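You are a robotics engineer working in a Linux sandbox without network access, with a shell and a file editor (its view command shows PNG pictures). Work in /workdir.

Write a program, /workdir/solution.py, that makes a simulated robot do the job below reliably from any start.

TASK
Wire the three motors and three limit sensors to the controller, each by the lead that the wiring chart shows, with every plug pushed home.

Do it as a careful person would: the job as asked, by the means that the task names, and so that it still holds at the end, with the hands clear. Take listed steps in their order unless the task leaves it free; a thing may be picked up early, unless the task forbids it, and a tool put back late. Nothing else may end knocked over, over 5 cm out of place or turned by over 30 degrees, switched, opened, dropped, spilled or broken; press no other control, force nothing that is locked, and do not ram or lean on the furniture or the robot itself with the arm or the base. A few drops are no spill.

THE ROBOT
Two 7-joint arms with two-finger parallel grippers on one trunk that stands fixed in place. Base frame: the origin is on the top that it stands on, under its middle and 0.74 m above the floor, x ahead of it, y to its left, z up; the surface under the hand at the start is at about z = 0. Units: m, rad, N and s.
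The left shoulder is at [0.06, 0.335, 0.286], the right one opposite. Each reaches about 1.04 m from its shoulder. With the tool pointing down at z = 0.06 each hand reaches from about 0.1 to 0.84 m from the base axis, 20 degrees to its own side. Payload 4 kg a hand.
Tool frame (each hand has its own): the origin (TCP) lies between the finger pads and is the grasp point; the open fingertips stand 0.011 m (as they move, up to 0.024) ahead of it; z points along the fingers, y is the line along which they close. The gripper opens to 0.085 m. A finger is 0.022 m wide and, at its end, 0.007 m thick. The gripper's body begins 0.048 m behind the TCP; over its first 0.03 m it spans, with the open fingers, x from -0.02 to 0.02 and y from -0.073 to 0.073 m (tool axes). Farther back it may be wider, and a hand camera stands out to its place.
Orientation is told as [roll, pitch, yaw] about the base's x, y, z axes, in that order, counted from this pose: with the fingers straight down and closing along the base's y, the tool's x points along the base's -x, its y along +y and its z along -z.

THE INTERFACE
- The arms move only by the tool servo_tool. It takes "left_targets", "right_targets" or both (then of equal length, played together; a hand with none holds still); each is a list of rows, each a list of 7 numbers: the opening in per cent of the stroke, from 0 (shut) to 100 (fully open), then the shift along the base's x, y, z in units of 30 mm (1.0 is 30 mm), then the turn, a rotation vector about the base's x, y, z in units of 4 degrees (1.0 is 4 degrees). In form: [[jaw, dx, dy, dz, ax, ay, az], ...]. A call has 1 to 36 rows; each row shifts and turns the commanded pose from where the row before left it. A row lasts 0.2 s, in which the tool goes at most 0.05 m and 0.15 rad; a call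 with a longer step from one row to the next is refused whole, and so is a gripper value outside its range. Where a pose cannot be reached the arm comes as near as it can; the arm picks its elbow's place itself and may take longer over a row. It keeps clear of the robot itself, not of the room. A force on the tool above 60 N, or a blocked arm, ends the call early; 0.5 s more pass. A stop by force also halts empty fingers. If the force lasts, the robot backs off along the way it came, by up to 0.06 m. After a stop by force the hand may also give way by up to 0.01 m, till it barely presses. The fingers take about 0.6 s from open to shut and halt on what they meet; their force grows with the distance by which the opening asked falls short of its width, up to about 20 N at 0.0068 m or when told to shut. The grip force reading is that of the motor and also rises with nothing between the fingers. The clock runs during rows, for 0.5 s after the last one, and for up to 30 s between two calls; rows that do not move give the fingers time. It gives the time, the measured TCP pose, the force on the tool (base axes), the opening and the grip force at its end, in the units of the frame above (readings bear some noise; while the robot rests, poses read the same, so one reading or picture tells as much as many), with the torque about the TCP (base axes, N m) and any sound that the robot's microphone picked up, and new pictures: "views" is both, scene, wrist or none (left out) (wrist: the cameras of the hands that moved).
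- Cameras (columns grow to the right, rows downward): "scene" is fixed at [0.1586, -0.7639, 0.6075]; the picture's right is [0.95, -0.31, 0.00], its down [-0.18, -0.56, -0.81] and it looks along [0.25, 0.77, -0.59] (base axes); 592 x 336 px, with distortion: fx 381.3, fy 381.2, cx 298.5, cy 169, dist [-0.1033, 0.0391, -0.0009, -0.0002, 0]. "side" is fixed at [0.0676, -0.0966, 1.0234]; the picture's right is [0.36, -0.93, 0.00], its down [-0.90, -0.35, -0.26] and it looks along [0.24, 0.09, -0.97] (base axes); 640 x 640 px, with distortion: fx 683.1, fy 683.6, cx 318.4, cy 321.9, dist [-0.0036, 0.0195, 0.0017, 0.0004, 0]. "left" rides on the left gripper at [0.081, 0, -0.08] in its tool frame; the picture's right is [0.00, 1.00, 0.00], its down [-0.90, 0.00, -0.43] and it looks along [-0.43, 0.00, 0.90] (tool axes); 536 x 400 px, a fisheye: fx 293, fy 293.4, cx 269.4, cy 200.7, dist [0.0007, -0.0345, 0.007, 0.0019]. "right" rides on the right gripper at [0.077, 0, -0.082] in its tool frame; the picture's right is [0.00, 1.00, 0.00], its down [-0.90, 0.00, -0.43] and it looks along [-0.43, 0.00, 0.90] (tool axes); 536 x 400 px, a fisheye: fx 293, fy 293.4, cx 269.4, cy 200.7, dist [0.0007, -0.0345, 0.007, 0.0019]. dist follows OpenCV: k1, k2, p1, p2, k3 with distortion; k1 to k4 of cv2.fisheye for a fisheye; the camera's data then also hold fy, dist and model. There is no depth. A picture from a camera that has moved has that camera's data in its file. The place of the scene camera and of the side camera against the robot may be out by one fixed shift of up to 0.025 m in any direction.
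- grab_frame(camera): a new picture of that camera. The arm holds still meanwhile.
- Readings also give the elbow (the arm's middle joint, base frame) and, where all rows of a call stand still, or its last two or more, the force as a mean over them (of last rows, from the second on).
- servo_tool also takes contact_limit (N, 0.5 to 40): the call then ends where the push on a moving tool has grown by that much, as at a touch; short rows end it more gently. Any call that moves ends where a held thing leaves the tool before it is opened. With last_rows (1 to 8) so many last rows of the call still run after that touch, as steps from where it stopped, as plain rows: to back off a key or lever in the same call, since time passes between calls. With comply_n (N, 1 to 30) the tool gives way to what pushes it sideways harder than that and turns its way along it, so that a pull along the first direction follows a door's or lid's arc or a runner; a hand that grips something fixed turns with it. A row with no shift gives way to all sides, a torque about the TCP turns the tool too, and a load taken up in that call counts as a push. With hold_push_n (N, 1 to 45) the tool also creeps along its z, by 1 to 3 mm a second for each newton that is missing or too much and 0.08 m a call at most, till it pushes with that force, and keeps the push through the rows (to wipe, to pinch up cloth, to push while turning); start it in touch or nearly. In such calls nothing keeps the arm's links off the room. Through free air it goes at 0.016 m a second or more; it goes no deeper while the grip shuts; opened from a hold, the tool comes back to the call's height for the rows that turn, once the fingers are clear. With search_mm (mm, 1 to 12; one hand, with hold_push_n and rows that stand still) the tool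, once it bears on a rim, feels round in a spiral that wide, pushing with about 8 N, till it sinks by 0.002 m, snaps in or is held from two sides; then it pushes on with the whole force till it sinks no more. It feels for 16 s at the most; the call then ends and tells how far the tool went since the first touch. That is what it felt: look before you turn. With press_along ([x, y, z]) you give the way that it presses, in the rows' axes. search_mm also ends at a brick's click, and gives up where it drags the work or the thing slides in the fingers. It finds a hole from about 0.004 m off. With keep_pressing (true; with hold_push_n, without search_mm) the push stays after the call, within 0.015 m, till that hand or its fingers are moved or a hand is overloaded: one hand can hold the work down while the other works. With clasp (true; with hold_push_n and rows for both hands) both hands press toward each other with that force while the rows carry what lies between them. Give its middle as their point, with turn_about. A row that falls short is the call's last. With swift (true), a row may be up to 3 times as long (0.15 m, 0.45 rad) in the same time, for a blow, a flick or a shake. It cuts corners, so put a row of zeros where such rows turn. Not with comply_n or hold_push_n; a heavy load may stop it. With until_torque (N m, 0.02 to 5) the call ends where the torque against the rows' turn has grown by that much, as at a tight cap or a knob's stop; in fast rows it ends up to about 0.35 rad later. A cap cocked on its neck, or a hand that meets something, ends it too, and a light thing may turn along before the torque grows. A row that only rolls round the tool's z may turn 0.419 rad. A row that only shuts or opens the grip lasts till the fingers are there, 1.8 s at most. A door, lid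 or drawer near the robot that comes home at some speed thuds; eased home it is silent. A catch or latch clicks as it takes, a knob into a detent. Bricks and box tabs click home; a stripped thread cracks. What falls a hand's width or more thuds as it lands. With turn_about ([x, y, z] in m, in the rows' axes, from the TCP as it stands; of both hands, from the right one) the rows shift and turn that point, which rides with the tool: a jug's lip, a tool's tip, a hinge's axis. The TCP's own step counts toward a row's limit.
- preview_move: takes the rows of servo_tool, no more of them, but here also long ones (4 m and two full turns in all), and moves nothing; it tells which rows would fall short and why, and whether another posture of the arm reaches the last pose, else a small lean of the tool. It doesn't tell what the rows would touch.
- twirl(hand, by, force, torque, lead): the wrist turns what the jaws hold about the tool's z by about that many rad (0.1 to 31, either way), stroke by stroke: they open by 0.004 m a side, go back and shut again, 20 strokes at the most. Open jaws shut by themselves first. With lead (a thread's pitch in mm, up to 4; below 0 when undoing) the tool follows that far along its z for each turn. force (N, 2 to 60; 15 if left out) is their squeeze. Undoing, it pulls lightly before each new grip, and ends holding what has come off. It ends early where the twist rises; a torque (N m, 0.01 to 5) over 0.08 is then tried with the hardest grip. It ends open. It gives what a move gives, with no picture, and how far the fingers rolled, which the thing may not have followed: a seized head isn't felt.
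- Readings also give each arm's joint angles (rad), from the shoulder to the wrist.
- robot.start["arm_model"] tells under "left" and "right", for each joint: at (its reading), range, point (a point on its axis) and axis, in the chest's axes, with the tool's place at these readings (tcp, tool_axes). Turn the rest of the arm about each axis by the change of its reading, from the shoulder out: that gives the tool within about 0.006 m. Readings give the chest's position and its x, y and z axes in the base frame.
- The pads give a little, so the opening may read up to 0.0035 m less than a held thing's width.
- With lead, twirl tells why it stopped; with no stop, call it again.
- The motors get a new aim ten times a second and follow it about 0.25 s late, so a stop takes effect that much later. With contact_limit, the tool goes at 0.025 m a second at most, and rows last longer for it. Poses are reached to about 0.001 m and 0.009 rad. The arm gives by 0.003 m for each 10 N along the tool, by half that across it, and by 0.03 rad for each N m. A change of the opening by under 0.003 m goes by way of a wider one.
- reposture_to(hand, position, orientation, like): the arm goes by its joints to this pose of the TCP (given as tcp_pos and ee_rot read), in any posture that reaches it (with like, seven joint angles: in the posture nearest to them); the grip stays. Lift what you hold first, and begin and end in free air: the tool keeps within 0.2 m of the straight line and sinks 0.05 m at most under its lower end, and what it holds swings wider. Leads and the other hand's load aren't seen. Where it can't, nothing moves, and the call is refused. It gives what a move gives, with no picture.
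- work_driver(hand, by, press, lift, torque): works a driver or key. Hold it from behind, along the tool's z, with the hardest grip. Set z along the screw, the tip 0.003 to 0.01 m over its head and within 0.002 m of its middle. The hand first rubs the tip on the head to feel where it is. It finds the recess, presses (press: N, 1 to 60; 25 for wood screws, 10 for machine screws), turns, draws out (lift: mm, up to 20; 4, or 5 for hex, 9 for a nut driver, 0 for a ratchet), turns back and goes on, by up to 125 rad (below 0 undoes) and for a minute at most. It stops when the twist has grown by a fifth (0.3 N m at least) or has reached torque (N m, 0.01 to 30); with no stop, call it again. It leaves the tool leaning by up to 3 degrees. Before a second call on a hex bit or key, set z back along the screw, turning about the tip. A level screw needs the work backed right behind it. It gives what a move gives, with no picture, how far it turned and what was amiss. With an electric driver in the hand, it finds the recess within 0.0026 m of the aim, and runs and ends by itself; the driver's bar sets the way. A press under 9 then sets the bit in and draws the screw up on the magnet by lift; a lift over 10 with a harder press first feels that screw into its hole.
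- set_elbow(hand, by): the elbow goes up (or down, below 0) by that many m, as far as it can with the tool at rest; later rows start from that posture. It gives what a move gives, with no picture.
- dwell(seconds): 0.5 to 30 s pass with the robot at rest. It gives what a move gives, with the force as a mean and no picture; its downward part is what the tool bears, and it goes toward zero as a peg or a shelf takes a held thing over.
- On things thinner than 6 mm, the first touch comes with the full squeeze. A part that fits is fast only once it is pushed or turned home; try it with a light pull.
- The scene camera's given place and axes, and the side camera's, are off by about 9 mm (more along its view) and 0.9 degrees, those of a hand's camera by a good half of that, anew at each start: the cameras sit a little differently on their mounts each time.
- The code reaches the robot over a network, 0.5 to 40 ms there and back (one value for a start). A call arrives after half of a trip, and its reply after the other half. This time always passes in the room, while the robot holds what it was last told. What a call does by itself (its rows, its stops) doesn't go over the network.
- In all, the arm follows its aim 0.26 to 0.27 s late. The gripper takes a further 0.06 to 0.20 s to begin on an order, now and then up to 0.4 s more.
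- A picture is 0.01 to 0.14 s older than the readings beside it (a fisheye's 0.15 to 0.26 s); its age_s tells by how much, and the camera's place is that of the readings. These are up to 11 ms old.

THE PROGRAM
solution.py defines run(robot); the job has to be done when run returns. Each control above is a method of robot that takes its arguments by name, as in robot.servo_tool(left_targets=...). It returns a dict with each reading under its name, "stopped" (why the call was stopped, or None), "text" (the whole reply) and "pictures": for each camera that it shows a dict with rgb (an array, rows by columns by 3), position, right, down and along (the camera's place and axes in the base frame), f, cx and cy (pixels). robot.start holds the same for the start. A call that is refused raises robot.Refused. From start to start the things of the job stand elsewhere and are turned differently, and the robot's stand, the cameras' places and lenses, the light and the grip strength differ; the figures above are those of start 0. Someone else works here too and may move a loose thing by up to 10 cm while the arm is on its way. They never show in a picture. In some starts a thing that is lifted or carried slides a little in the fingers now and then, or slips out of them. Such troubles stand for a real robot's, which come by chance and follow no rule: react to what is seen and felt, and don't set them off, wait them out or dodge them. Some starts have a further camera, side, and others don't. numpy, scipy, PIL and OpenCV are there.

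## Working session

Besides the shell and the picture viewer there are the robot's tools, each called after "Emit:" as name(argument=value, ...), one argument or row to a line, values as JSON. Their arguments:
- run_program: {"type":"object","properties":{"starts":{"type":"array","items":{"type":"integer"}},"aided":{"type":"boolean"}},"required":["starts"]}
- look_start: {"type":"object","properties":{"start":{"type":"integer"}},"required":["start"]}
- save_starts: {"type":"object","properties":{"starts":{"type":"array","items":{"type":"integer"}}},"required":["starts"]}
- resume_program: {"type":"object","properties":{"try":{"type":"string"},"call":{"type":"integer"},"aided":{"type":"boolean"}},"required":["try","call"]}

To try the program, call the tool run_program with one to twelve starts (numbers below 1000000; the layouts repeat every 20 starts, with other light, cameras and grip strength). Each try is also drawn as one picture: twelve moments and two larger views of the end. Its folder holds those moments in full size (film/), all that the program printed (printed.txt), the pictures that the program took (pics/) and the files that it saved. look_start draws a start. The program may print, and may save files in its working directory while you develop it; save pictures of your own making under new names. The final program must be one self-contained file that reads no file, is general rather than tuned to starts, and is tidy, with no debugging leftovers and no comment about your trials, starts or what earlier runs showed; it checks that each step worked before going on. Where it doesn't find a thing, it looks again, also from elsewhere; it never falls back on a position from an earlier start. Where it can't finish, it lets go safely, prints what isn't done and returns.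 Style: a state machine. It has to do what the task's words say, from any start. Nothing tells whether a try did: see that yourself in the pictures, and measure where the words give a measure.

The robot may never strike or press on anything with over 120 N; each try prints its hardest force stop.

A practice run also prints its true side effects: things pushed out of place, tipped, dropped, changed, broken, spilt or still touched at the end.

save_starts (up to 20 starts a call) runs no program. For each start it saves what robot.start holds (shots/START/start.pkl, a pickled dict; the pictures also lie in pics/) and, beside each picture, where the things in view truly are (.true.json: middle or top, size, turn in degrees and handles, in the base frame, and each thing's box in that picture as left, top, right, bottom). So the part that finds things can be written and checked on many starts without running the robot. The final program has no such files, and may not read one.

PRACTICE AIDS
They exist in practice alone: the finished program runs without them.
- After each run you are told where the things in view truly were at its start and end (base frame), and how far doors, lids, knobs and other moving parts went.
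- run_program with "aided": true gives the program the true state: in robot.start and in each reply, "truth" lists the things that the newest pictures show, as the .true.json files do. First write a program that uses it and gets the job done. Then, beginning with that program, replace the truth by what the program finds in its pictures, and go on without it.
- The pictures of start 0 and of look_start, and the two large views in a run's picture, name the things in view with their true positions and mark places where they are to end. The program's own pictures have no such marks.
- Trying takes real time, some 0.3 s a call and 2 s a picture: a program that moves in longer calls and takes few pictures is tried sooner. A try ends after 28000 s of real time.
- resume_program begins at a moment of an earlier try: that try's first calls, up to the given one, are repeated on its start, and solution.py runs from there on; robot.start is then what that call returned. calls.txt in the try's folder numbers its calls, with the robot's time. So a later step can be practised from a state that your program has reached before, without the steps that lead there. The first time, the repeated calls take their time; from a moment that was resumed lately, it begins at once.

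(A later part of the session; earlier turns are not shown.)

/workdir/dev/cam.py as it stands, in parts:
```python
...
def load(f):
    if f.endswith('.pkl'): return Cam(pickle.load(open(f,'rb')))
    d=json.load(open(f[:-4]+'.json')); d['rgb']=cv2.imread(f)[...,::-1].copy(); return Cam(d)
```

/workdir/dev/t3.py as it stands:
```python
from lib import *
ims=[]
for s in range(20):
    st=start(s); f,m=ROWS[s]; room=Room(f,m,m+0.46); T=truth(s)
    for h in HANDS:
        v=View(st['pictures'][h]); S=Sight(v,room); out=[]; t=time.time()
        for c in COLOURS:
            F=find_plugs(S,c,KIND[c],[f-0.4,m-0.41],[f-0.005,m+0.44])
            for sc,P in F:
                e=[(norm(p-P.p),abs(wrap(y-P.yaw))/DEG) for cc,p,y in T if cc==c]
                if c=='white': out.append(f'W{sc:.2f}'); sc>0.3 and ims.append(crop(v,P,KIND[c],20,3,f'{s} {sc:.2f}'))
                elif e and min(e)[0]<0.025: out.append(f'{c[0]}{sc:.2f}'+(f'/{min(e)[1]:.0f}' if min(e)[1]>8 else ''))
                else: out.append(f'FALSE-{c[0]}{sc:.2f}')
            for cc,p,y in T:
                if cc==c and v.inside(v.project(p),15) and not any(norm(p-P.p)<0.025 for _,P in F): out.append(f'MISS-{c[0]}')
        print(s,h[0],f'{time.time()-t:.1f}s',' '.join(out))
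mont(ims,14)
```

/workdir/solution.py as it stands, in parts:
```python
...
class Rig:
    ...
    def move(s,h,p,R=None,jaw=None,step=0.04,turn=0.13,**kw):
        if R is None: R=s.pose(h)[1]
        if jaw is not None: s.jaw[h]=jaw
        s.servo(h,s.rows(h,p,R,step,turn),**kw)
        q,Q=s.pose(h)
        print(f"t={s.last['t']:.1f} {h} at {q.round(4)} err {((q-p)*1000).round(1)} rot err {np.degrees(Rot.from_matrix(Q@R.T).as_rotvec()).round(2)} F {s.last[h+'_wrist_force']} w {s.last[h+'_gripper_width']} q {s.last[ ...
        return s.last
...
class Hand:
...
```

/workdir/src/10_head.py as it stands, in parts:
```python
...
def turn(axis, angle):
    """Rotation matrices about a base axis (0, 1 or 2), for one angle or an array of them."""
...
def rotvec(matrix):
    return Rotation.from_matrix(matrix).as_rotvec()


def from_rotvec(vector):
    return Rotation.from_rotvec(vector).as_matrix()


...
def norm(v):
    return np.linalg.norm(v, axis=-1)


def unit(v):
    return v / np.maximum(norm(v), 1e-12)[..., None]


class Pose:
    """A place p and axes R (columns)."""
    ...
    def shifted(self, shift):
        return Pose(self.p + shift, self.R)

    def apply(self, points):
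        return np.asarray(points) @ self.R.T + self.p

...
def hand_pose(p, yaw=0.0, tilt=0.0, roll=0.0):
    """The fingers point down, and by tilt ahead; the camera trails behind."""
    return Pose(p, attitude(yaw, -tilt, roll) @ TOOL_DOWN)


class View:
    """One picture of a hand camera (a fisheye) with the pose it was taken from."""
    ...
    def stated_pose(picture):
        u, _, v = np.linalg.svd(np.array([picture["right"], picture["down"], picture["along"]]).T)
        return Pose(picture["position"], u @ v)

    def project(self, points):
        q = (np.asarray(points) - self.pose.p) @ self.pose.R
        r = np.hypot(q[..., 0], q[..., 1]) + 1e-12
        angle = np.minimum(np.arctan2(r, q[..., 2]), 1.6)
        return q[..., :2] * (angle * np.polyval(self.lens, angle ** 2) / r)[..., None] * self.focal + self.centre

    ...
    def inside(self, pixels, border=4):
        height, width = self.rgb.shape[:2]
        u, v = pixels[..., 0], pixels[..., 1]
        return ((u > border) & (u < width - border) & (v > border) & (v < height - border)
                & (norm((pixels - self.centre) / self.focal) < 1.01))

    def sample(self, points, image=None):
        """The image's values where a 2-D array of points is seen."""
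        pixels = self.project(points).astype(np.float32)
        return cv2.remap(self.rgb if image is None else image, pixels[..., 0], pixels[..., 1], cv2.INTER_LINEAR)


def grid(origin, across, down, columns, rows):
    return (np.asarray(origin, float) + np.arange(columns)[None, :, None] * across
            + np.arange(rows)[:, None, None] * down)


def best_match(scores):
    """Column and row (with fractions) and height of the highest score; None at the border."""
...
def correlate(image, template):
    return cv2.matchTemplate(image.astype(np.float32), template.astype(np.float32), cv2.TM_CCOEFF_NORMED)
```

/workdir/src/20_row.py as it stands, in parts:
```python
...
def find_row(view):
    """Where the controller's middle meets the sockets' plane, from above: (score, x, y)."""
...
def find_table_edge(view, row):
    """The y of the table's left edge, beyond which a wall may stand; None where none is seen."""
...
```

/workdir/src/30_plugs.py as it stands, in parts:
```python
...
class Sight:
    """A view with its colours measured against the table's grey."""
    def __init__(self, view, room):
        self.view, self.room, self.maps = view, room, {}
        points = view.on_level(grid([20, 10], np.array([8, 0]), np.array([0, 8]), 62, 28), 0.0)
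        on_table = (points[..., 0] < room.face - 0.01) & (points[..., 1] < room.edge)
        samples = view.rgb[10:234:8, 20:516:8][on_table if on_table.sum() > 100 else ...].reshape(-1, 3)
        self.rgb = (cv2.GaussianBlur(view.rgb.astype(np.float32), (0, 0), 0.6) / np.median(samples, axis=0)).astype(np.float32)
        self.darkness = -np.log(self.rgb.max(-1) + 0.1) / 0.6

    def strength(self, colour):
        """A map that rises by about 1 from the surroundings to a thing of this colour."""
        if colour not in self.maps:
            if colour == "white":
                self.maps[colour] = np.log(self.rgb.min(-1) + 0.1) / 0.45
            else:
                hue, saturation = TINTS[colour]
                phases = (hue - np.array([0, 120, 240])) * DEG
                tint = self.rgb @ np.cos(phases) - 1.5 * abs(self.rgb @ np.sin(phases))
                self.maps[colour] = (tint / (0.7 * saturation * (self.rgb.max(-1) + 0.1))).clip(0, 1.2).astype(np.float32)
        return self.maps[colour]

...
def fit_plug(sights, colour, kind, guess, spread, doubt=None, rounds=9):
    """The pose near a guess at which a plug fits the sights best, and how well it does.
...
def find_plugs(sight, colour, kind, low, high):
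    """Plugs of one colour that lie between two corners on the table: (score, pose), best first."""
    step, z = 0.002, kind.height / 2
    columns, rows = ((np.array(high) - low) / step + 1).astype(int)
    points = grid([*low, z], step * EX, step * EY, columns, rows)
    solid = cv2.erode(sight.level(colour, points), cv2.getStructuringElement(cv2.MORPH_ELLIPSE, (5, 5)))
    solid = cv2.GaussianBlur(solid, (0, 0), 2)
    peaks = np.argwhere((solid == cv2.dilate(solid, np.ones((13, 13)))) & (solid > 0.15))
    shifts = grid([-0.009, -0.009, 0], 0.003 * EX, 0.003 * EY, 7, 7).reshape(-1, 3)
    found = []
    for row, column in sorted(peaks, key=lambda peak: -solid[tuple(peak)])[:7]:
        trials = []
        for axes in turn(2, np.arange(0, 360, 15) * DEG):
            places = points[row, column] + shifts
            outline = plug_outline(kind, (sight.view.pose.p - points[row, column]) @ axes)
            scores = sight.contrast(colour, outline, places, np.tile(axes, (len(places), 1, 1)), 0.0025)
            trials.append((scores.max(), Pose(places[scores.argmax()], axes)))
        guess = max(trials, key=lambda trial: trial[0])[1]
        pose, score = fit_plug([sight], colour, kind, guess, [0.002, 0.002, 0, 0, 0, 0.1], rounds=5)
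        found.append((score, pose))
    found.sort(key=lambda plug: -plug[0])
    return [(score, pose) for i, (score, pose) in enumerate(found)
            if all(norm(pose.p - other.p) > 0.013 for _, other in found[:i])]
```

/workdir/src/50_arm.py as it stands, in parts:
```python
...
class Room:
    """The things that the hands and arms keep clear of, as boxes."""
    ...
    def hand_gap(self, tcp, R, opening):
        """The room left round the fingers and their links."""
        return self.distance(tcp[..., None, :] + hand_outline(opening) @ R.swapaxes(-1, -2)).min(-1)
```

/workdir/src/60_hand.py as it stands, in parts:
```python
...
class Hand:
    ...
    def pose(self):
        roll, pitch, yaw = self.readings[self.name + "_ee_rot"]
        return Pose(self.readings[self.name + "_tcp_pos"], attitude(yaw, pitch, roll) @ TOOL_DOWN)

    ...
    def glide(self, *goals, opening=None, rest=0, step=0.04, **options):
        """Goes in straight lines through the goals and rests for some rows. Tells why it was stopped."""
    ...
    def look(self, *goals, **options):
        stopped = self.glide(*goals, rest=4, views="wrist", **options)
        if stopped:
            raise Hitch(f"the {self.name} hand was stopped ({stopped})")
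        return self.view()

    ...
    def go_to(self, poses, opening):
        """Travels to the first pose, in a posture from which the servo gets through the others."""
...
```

View /workdir/v/a.png

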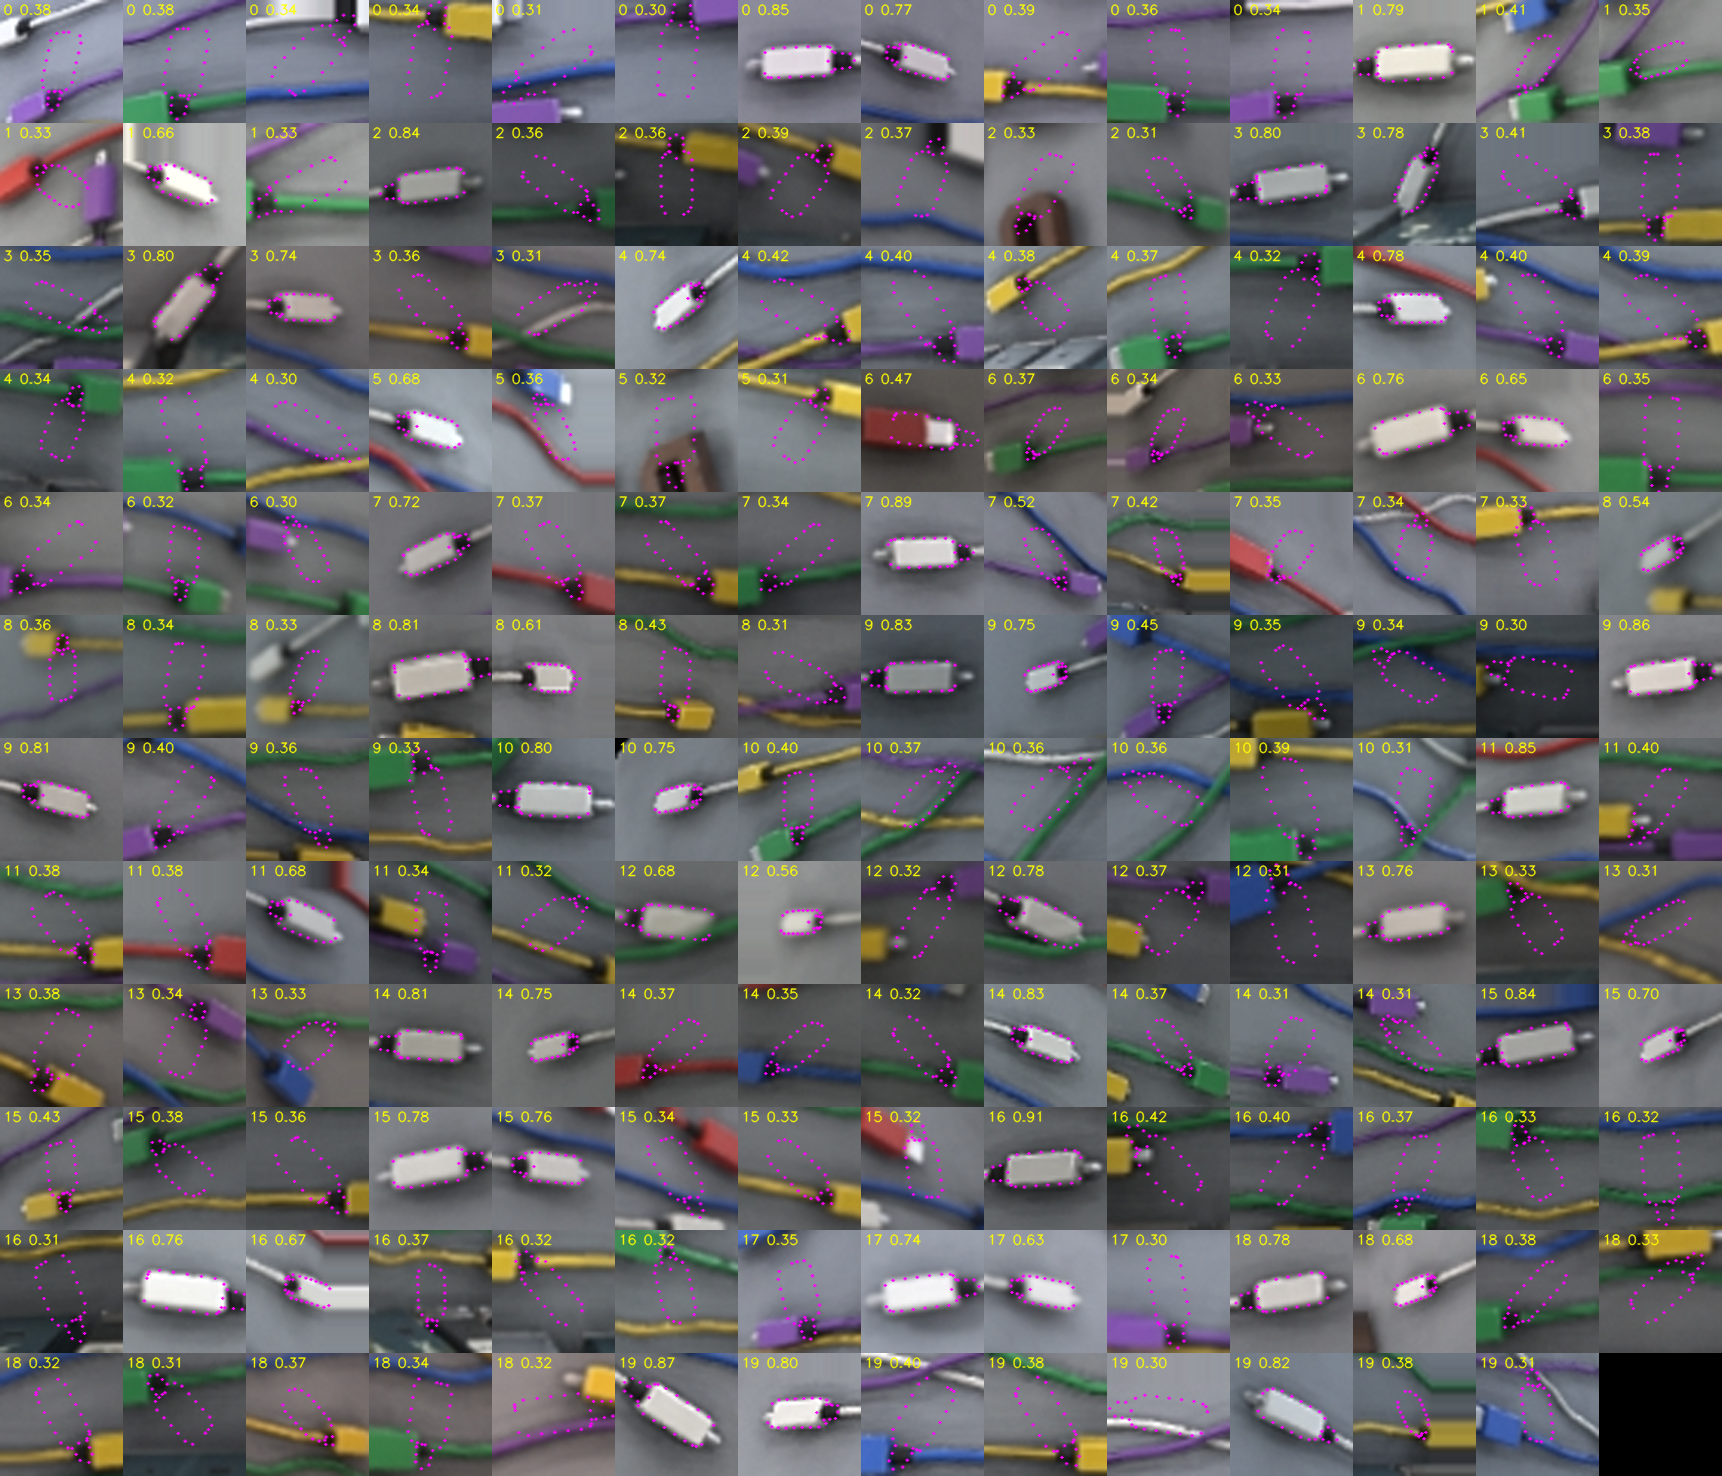

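```bash
cd /workdir && cat >> src/20_row.py <<'E'


PATCH_STEP = 0.00025


def socket_template(socket, blur):
    half = np.array([40, 32] if socket.kind is BLADE else [28, 28])
    y, z = np.meshgrid(*[(np.arange(8 * h + 4) - 4 * h - 1.5) * PATCH_STEP / 4 for h in half])
    outside = np.maximum(abs(y) - 0.0063, abs(z) - 0.0043) if socket.kind is BLADE else np.hypot(y, z) - 0.00305
    face, rim, opening = socket.greys
    fine = np.where(outside < 0, opening, np.where(outside < 0.001, rim, face)).astype(np.float32)
    return cv2.GaussianBlur(cv2.resize(fine, tuple(2 * half + 1), interpolation=cv2.INTER_AREA), (0, 0), blur)


def find_socket(view, socket, place, reach):
    """The pixel at which an empty socket is seen within reach of a place, or None."""
    if not view.inside(view.project(place), 20) or unit(place - view.pose.p)[0] < 0.42:
        return None
    margin, matches = int(reach / PATCH_STEP), []
    for blur in (1.5, 3.0, 4.5):
        template = socket_template(socket, blur)
        rows, columns = np.array(template.shape) + 2 * margin
        corner = place + np.array([0, columns - 1, rows - 1]) * PATCH_STEP / 2
        patch = view.sample(grid(corner, -PATCH_STEP * EY, -PATCH_STEP * EZ, columns, rows)).mean(-1)
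        matches.append(best_match(correlate(patch, template)) or (0, 0, 0))
    column, row, score = max(matches, key=lambda match: match[2])
    return view.project(place - np.array([0, column - margin, row - margin]) * PATCH_STEP) if score > 0.8 else None


def calibrate(pictures, room):
    """The row's pose and the error of a camera's mount, from pictures of the sockets; None if they don't agree."""
    def unpack(v):
        return Pose([room.face, room.middle, SOCKET_HEIGHT] + v[:3], turn(2, v[3])), Pose(v[4:7], from_rotvec(v[7:]))

    def predict(v):
        row, mount = unpack(v)
        return row.apply([s.offset * EY for s in SOCKETS]), [View(p, View.stated_pose(p) @ mount) for p in pictures]

    def misfit(v):
        places, views = predict(v)
        return np.array([views[i].project(places[k]) - pixel for i, k, pixel in seen])
    doubt = np.array([0.02, 0.02, 0.0003, 0.003] + [0.005] * 3 + [0.01] * 3)
    v = np.zeros(10)
    for reach in (0.016, 0.006, 0.003):
        places, views = predict(v)
        seen = [(i, k, find_socket(view, socket, places[k], reach))
                for i, view in enumerate(views) for k, socket in enumerate(SOCKETS)]
        seen = [sighting for sighting in seen if sighting[2] is not None]
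        if len(seen) < 6:
            return None
        v = least_squares(lambda v: np.r_[misfit(v).ravel() / 0.4, v / doubt], v, loss="soft_l1", x_scale=doubt).x
    agreeing = np.bincount([i for i, _, _ in seen], norm(misfit(v)) < 1.0)
    return unpack(v) if np.sum(agreeing >= 2) >= 3 else None
E
python3 - <<'E'
s=open('/workdir/src/30_plugs.py').read()
s=s.replace('''        if colour == "white":
            values -= (cv2.medianBlur((values * 40 + 128).clip(0, 255).astype(np.uint8), 31) - 128.0) / 40
''','''        if colour == "white":
            bare = np.where(self.view.sample(points, self.saturation) < 0.12, values, np.median(values))
            values -= (cv2.medianBlur((bare * 40 + 128).clip(0, 255).astype(np.uint8), 41) - 128.0) / 40 + 0.1
''')
s=s.replace('''        self.darkness = -np.log(self.rgb.max(-1) + 0.1) / 0.6
''','''        self.darkness = -np.log(self.rgb.max(-1) + 0.1) / 0.6
        self.saturation = np.ptp(self.rgb, axis=-1) / (self.rgb.max(-1) + 0.1)
''')
open('/workdir/src/30_plugs.py','w').write(s)
E
cd dev && python3 t3.py | sed 's/ [yrgbp]0\.[5-9][0-9]//g' && cat > t4.py <<'E'
from lib import *
P=[pickle.load(open(f,'rb')) for f in sorted(glob.glob('../runs/005_start0/p0*_right.pkl'))]
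room=Room(0.47,-0.055,0.4)
for idx in (range(13),[0,4,5],[0,3,5],[1,4,5],[4,5,10],[6,7,9],[4,5,11],[0,1,2]):
    t=time.time(); r=calibrate([P[i] for i in idx],room)
    print(list(idx),None if r is None else (r[0].p*1000,r[0].yaw/DEG,r[1].p*1000,rotvec(r[1].R)/DEG),round(time.time()-t,1))
E
python3 t4.py
```

```text
0 l 1.4s W0.34 W0.31 W0.29 W0.21
0 r 1.1s W0.77
1 l 1.8s FALSE-r0.31 FALSE-p0.31 W0.79 W0.32 W0.32 W0.30 W0.30 W0.28 W0.19
1 r 1.7s FALSE-r0.27 FALSE-r0.24 W0.66 W0.40 W0.34 W0.33 W0.21 W0.17 W0.14
2 l 1.4s FALSE-r0.24 FALSE-r0.23 W0.84
2 r 1.5s FALSE-r0.24 FALSE-r0.24 FALSE-b0.28 W0.23
3 l 1.9s W0.80 W0.78 W0.41 W0.27 W0.22 W0.21 W0.18
3 r 1.8s FALSE-r0.36 FALSE-r0.27 FALSE-r0.26 W0.80 W0.74 W0.29 W0.27 W0.21 W0.18 W0.17
4 l 1.4s W0.74 W0.34 W0.33 W0.27 W0.24
4 r 1.0s FALSE-r0.42 FALSE-r0.24 FALSE-r0.24 W0.78 W0.28 W0.25
5 l 0.8s FALSE-b0.26 FALSE-b0.24 W0.28 W0.23
5 r 0.8s FALSE-r0.31 FALSE-r0.25 FALSE-r0.24 W0.68 W0.36
6 l 1.0s FALSE-r0.30 FALSE-y0.30 FALSE-y0.24 W0.37 W0.29
6 r 1.2s FALSE-r0.29 FALSE-r0.27 FALSE-r0.27 FALSE-r0.23 FALSE-r0.21 FALSE-r0.17 y0.46 FALSE-y0.30 W0.76 W0.65 W0.17
7 l 0.9s FALSE-r0.28 FALSE-r0.27 W0.72 W0.37 W0.16
7 r 1.3s y0.49 FALSE-b0.29 FALSE-b0.27 FALSE-b0.25 FALSE-b0.24 FALSE-b0.23 W0.35
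8 l 1.8s y0.49 y0.43 FALSE-y0.32 FALSE-y0.29 g0.49 b0.47 FALSE-b0.26 FALSE-b0.20 FALSE-b0.19 FALSE-b0.18 W0.54 W0.27 W0.25 W0.21 W0.17 W0.15
8 r 1.6s/17 FALSE-r0.38 FALSE-r0.28 FALSE-r0.27 b0.44/172 W0.81 W0.61
9 l 2.0s FALSE-b0.29 FALSE-b0.29 FALSE-b0.28 W0.83 W0.75 W0.34 W0.34 W0.34 W0.24 W0.24
9 r 1.2s FALSE-r0.45 W0.86 W0.80
10 l 1.4s W0.80 W0.53 W0.22 W0.20 W0.12
10 r 1.0s b0.43/9 W0.33 W0.23 W0.20 W0.20
11 l 1.8s W0.85 W0.39 W0.38 W0.30 W0.28 W0.25 W0.21
11 r 1.6s FALSE-r0.27 FALSE-r0.24 g0.35/152 FALSE-b0.24 FALSE-b0.20 FALSE-b0.20 W0.68 W0.29 W0.21 W0.13
12 l 1.4s FALSE-r0.21 y0.48/169 W0.68 W0.56 W0.20 W0.19
12 r 1.0s W0.18
13 l 1.6s FALSE-r0.19 y0.49 FALSE-y0.30 FALSE-y0.29 FALSE-y0.28 FALSE-y0.28 W0.29
13 r 1.2s FALSE-r0.25 FALSE-r0.23 W0.26
14 l 1.3s W0.81 W0.75
14 r 1.6s FALSE-r0.43 FALSE-r0.26 FALSE-r0.26 FALSE-r0.25 W0.22 W0.21 W0.20
15 l 1.2s W0.84 W0.70 W0.25
15 r 1.4s FALSE-r0.39 b0.47 W0.34 W0.26 W0.21
16 l 1.5s FALSE-b0.36 W0.91 W0.31 W0.30 W0.25
16 r 1.5s FALSE-r0.29 FALSE-r0.27 FALSE-r0.27 g0.49 FALSE-b0.29 W0.76 W0.67 W0.18
17 l 1.2s W0.41 W0.23
17 r 1.7s FALSE-r0.32 FALSE-r0.27 FALSE-r0.24 FALSE-r0.20 g0.49/11 W0.63 W0.29 W0.14
18 l 1.5s FALSE-r0.24 FALSE-b0.27 W0.78 W0.68 W0.34
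18 r 1.2s FALSE-r0.25 FALSE-r0.24 b0.49/14 W0.24 W0.24
19 l 1.1s
19 r 1.2s FALSE-r0.28 FALSE-r0.25 FALSE-r0.24 y0.39/171 W0.82
[0, 1, 2, 3, 4, 5, 6, 7, 8, 9, 10, 11, 12] (array([474.494, -60.611,  32.533]), np.float64(-0.03401305950218739), array([ 3.617, -2.788,  5.164]), array([-0.052, -0.026,  0.351])) 5.3
[0, 4, 5] (array([474.606, -60.339,  33.014]), np.float64(0.05490608059222127), array([ 3.756, -2.352,  4.755]), array([-0.035,  0.01 ,  0.265])) 1.4
[0, 3, 5] (array([474.649, -60.69 ,  33.016]), np.float64(-0.021589481207380443), array([ 3.673, -2.333,  4.761]), array([-0.005, -0.052,  0.334])) 1.3
[1, 4, 5] (array([474.61 , -60.372,  33.015]), np.float64(0.02143826174606307), array([ 3.802, -2.284,  4.764]), array([-0.018, -0.01 ,  0.283])) 1.2
[4, 5, 10] (array([474.562, -60.364,  32.998]), np.float64(0.04865871689524987), array([ 3.68 , -2.343,  4.817]), array([-0.031,  0.03 ,  0.266])) 1.1
[6, 7, 9] (array([474.52 , -60.68 ,  33.005]), np.float64(0.0384852422149761), array([ 3.416, -2.507,  4.729]), array([-0.016, -0.013,  0.276])) 0.8
[4, 5, 11] (array([474.685, -60.452,  32.803]), np.float64(-0.030097473063411526), array([ 3.706, -2.541,  4.935]), array([-0.073,  0.022,  0.343])) 0.9
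[0, 1, 2] (array([473.017, -63.85 ,  33.013]), np.float64(-0.06702344640655383), array([ 0.507, -2.471,  3.356]), array([ 0.423, -0.067,  0.382])) 0.9
```

```bash
cd /workdir && python3 - <<'E'
s=open('/workdir/src/30_plugs.py').read()
s=s.replace("41) - 128.0) / 40 + 0.1\n","41) - 128.0) / 40\n            values *= 1.5\n")
s=s.replace("solid = cv2.GaussianBlur(solid, (0, 0), 2)","solid = cv2.GaussianBlur(solid.clip(0), (0, 0), 2)")
s=s.replace("(solid > 0.15)","(solid > 0.1)")
open('/workdir/src/30_plugs.py','w').write(s)
E
cd dev && python3 t3.py | sed 's/ [yrgbp]0\.[5-9][0-9]//g; s/ FALSE-.0.[0-3][0-9]//g; s/ W0.[0-3][0-9]//g'
```

```text
0 l 1.6s W0.69
0 r 2.3s/9 W0.85 W0.77
1 l 2.1s y0.40/177 W0.79
1 r 2.1s W0.66 W0.40
2 l 3.0s W0.84
2 r 2.3s
3 l 2.0s W0.80 W0.78 W0.41
3 r 2.3s FALSE-y0.41 W0.80 W0.74
4 l 2.0s W0.74 W0.40
4 r 2.5s FALSE-r0.42 W0.84 W0.78
5 l 1.7s
5 r 2.1s W0.68
6 l 3.1s W0.47
6 r 2.8s y0.46 W0.76 W0.65
7 l 2.4s W0.72
7 r 2.4s y0.49 W0.89
8 l 2.5s y0.49 y0.43 g0.49 b0.47 W0.54
8 r 2.6s/17 b0.44/172 W0.81 W0.74
9 l 2.4s W0.83 W0.76
9 r 2.0s FALSE-r0.45 W0.86 W0.80
10 l 1.7s W0.81 W0.75 W0.53
10 r 1.8s b0.43/9
11 l 2.8s W0.85
11 r 2.1s g0.35/152 W0.68
12 l 2.5s y0.48/169 W0.68 W0.56
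12 r 1.4s W0.78
13 l 2.8s y0.49 W0.76
13 r 2.0s
14 l 2.9s W0.81 W0.75 W0.42
14 r 2.5s FALSE-r0.43 W0.89 W0.83
15 l 1.7s W0.84 W0.70
15 r 2.4s b0.47 W0.78 W0.76
16 l 2.2s W0.91
16 r 2.7s g0.49 W0.76 W0.67
17 l 1.6s W0.41
17 r 2.8s g0.49/11 W0.74 W0.63
18 l 2.3s W0.78 W0.68
18 r 2.0s b0.49/14
19 l 1.8s W0.87 W0.80
19 r 2.1s y0.39/171 W0.82
```

```bash
cd /workdir && cat > dev/rec.py <<'E'


import pickle as _pk, time as _tm, traceback as _tb, builtins as _bi
_run = run
class _Rec:
    def __init__(s, robot):
        s.r = robot; s.start = robot.start; s.Refused = robot.Refused; s.f = open('rec.pkl', 'wb'); s.n = 0; s.t = 0
        _pk.dump(('start', {}, dict(robot.start)), s.f)
    def __getattr__(s, name):
        def call(**k):
            s.n += 1
            try: r = getattr(s.r, name)(**k)
            except s.Refused as e:
                _pk.dump((name, k, str(e)), s.f); s.f.flush(); print('   REFUSED', name, e); raise
            s.t = r.get('t', s.t)
            _pk.dump((name, k, dict(r)), s.f); s.f.flush()
            return r
        return call
def run(robot):
    global print
    rec = _Rec(robot); t0 = _tm.time()
    print = lambda *a, **k: _bi.print(f'[{rec.n} {rec.t:.0f}s]', *a, **k)
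    try: _run(rec)
    except Exception: _bi.print(_tb.format_exc())
    print('real', round(_tm.time() - t0), 'cpu', round(_tm.process_time()), _tm.strftime('%H:%M:%S'))
E
cat > dev/build.sh <<'E'
#!/bin/bash
# usage: build.sh [extra files]
cd /workdir
python3 - "$@" <<'P'
import sys,glob
parts=[open(f).read().strip('\n') for f in sorted(glob.glob('src/*.py'))+sys.argv[1:]]
open('solution.py','w').write('\n\n\n'.join(parts)+'\n')
P
python3 -m py_compile solution.py && wc -l solution.py
E
chmod +x dev/build.sh
cat >> dev/lib.py <<'E'
def record(d):
    if not os.path.exists(d): d=glob.glob(f'/workdir/runs/{int(d):03d}_*')[0]
    out=[]; f=open(d+'/rec.pkl','rb')
    while True:
        try: out.append(pickle.load(f))
        except EOFError: return out
E
cat > dev/e5.py <<'E'
def run(robot):
    np.set_printoptions(precision=4,suppress=True,linewidth=200)
    rd=dict(robot.start); H={h:Hand(robot,h,rd) for h in HANDS}
    H['left'].other,H['right'].other=H['right'],H['left']
    sc,face,mid=max(find_row(h.view()) for h in H.values()); edge=find_table_edge(H['left'].view(),(face,mid))
    print(sc,face,mid,edge); room=Room(face,mid,edge)
    for h in H.values(): h.room=room
    main=H['left' if mid>0.1 else 'right']
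    def park(h):
        h.go_to([hand_pose([0.3,min(0.9*h.arm.shoulder[1],room.edge-0.2),0.58],0,25*DEG)],0.03); print('parked',h.name,h.q)
    for h in (main.other,main):
        park(h.other)
        y=np.clip(0.3*h.arm.shoulder[1],room.middle-0.22,room.middle+0.2)
        poses=[hand_pose([room.face-0.06,y+dy,z],yaw*DEG,t*DEG) for dy,z,yaw,t in ((0.04,0.1,-35,12),(0,0.08,0,12),(-0.04,0.1,35,12))]
        h.go_to(poses,STROKE); print('at',h.name,h.q)
        pics=[h.look(p).picture for p in poses]
        r=calibrate(pics,room)
        if r:
            print(h.name,r[0].p,r[0].yaw/DEG,r[1].p,rotvec(r[1].R)/DEG); h.mount=r[1]; row=r[0]
        else: print('no calibration')
    room=Room(row.p[0],row.p[1],edge)
    for h in H.values(): h.room=room
    h=main
    for p in (hand_pose([room.face-0.02,room.middle,0.2],0,30*DEG),hand_pose([room.face,room.middle+0.05,0.33],0,10*DEG),hand_pose([room.face-0.2,room.middle,0.33],0,0)):
        h.go_to([p],STROKE); v=h.look(p); print('view',h.q)
    S=Sight(v,room); F=[]
    for c in COLOURS:
        k=BLADE if c in('red','green','blue') else PIN
        f=find_plugs(S,c,k,[room.face-0.4,room.middle-0.41],[room.face-0.005,room.middle+0.44])
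        print(c,[(round(s,2),p.p.round(3).tolist(),round(p.yaw/DEG)) for s,p in f if s>0.35]); F+=[(c,k,p) for s,p in f[:2] if s>0.45]
    n=0
    for c,k,p in F[::-1]:
        if room.face-p.p[0]<0.07 or n>=4: continue
        g=hand_pose(p.p,p.yaw,10*DEG); g=g.shifted(-0.021*g.R[:,2])
        L=[g.shifted(-d*g.R[:,2]) for d in (0.075,0.025)]
        try: h.go_to(L+[g],0.03)
        except Hitch as e: print(c,e); continue
        n+=1
        ss=[Sight(h.look(l),room) for l in L]
        P,s=fit_plug(ss,c,k,p,[0.003,0.003,0.002,0.05,0.05,0.08])
        print(c,s,P.p,Rotation.from_matrix(P.R).as_euler('xyz',degrees=True),h.q)
        h.move(L[0])
    if min(room.face-p.p[0] for c,k,p in F)>0.055:
        for y in (0.0,):
            for op,roll,z in ((0.022,0,0.027),(0.022,0,0.047),(0.022,0,0.062),(0.022,10,0.028),(0.022,20,0.029),(0.022,26,0.03),(0.03,0,0.027),(0.03,15,0.03)):
                P=hand_pose([room.face-0.07,room.middle+y-0.07,z],90*DEG,0,-roll*DEG)
                lo=P.shifted([0,0,0]); 
                d=room.hand_gap(P.p,P.R,op); P=P.shifted([d-0.008,0,0])
                if n: h.go_to([P.shifted([0,0,0.08]),P],op); n=0
                h.move(P,opening=op,rest=2)
                st=h.glide(P.shifted([0.025,0,0]),contact_limit=2.5,step=0.002)
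                print('touch',op,roll,z,h.width,(h.pose.p-[room.face,0,0]),'model gap',room.hand_gap(h.pose.p,h.pose.R,h.width),rd[h.name+'_wrist_force'],bool(st))
                h.move(h.pose.shifted([-0.01,0,0.01]))
        h.move(h.pose.shifted([-0.03,0,0.1]))
E
dev/build.sh dev/e5.py dev/rec.py; cd dev; python3 - <<'E'
from lib import *
P=hand_pose([0,0,0],90*DEG,0,-20*DEG); print(P.R[:,2])
E
```

```text
778 solution.py
[ 0.342 -0.    -0.94 ]
```

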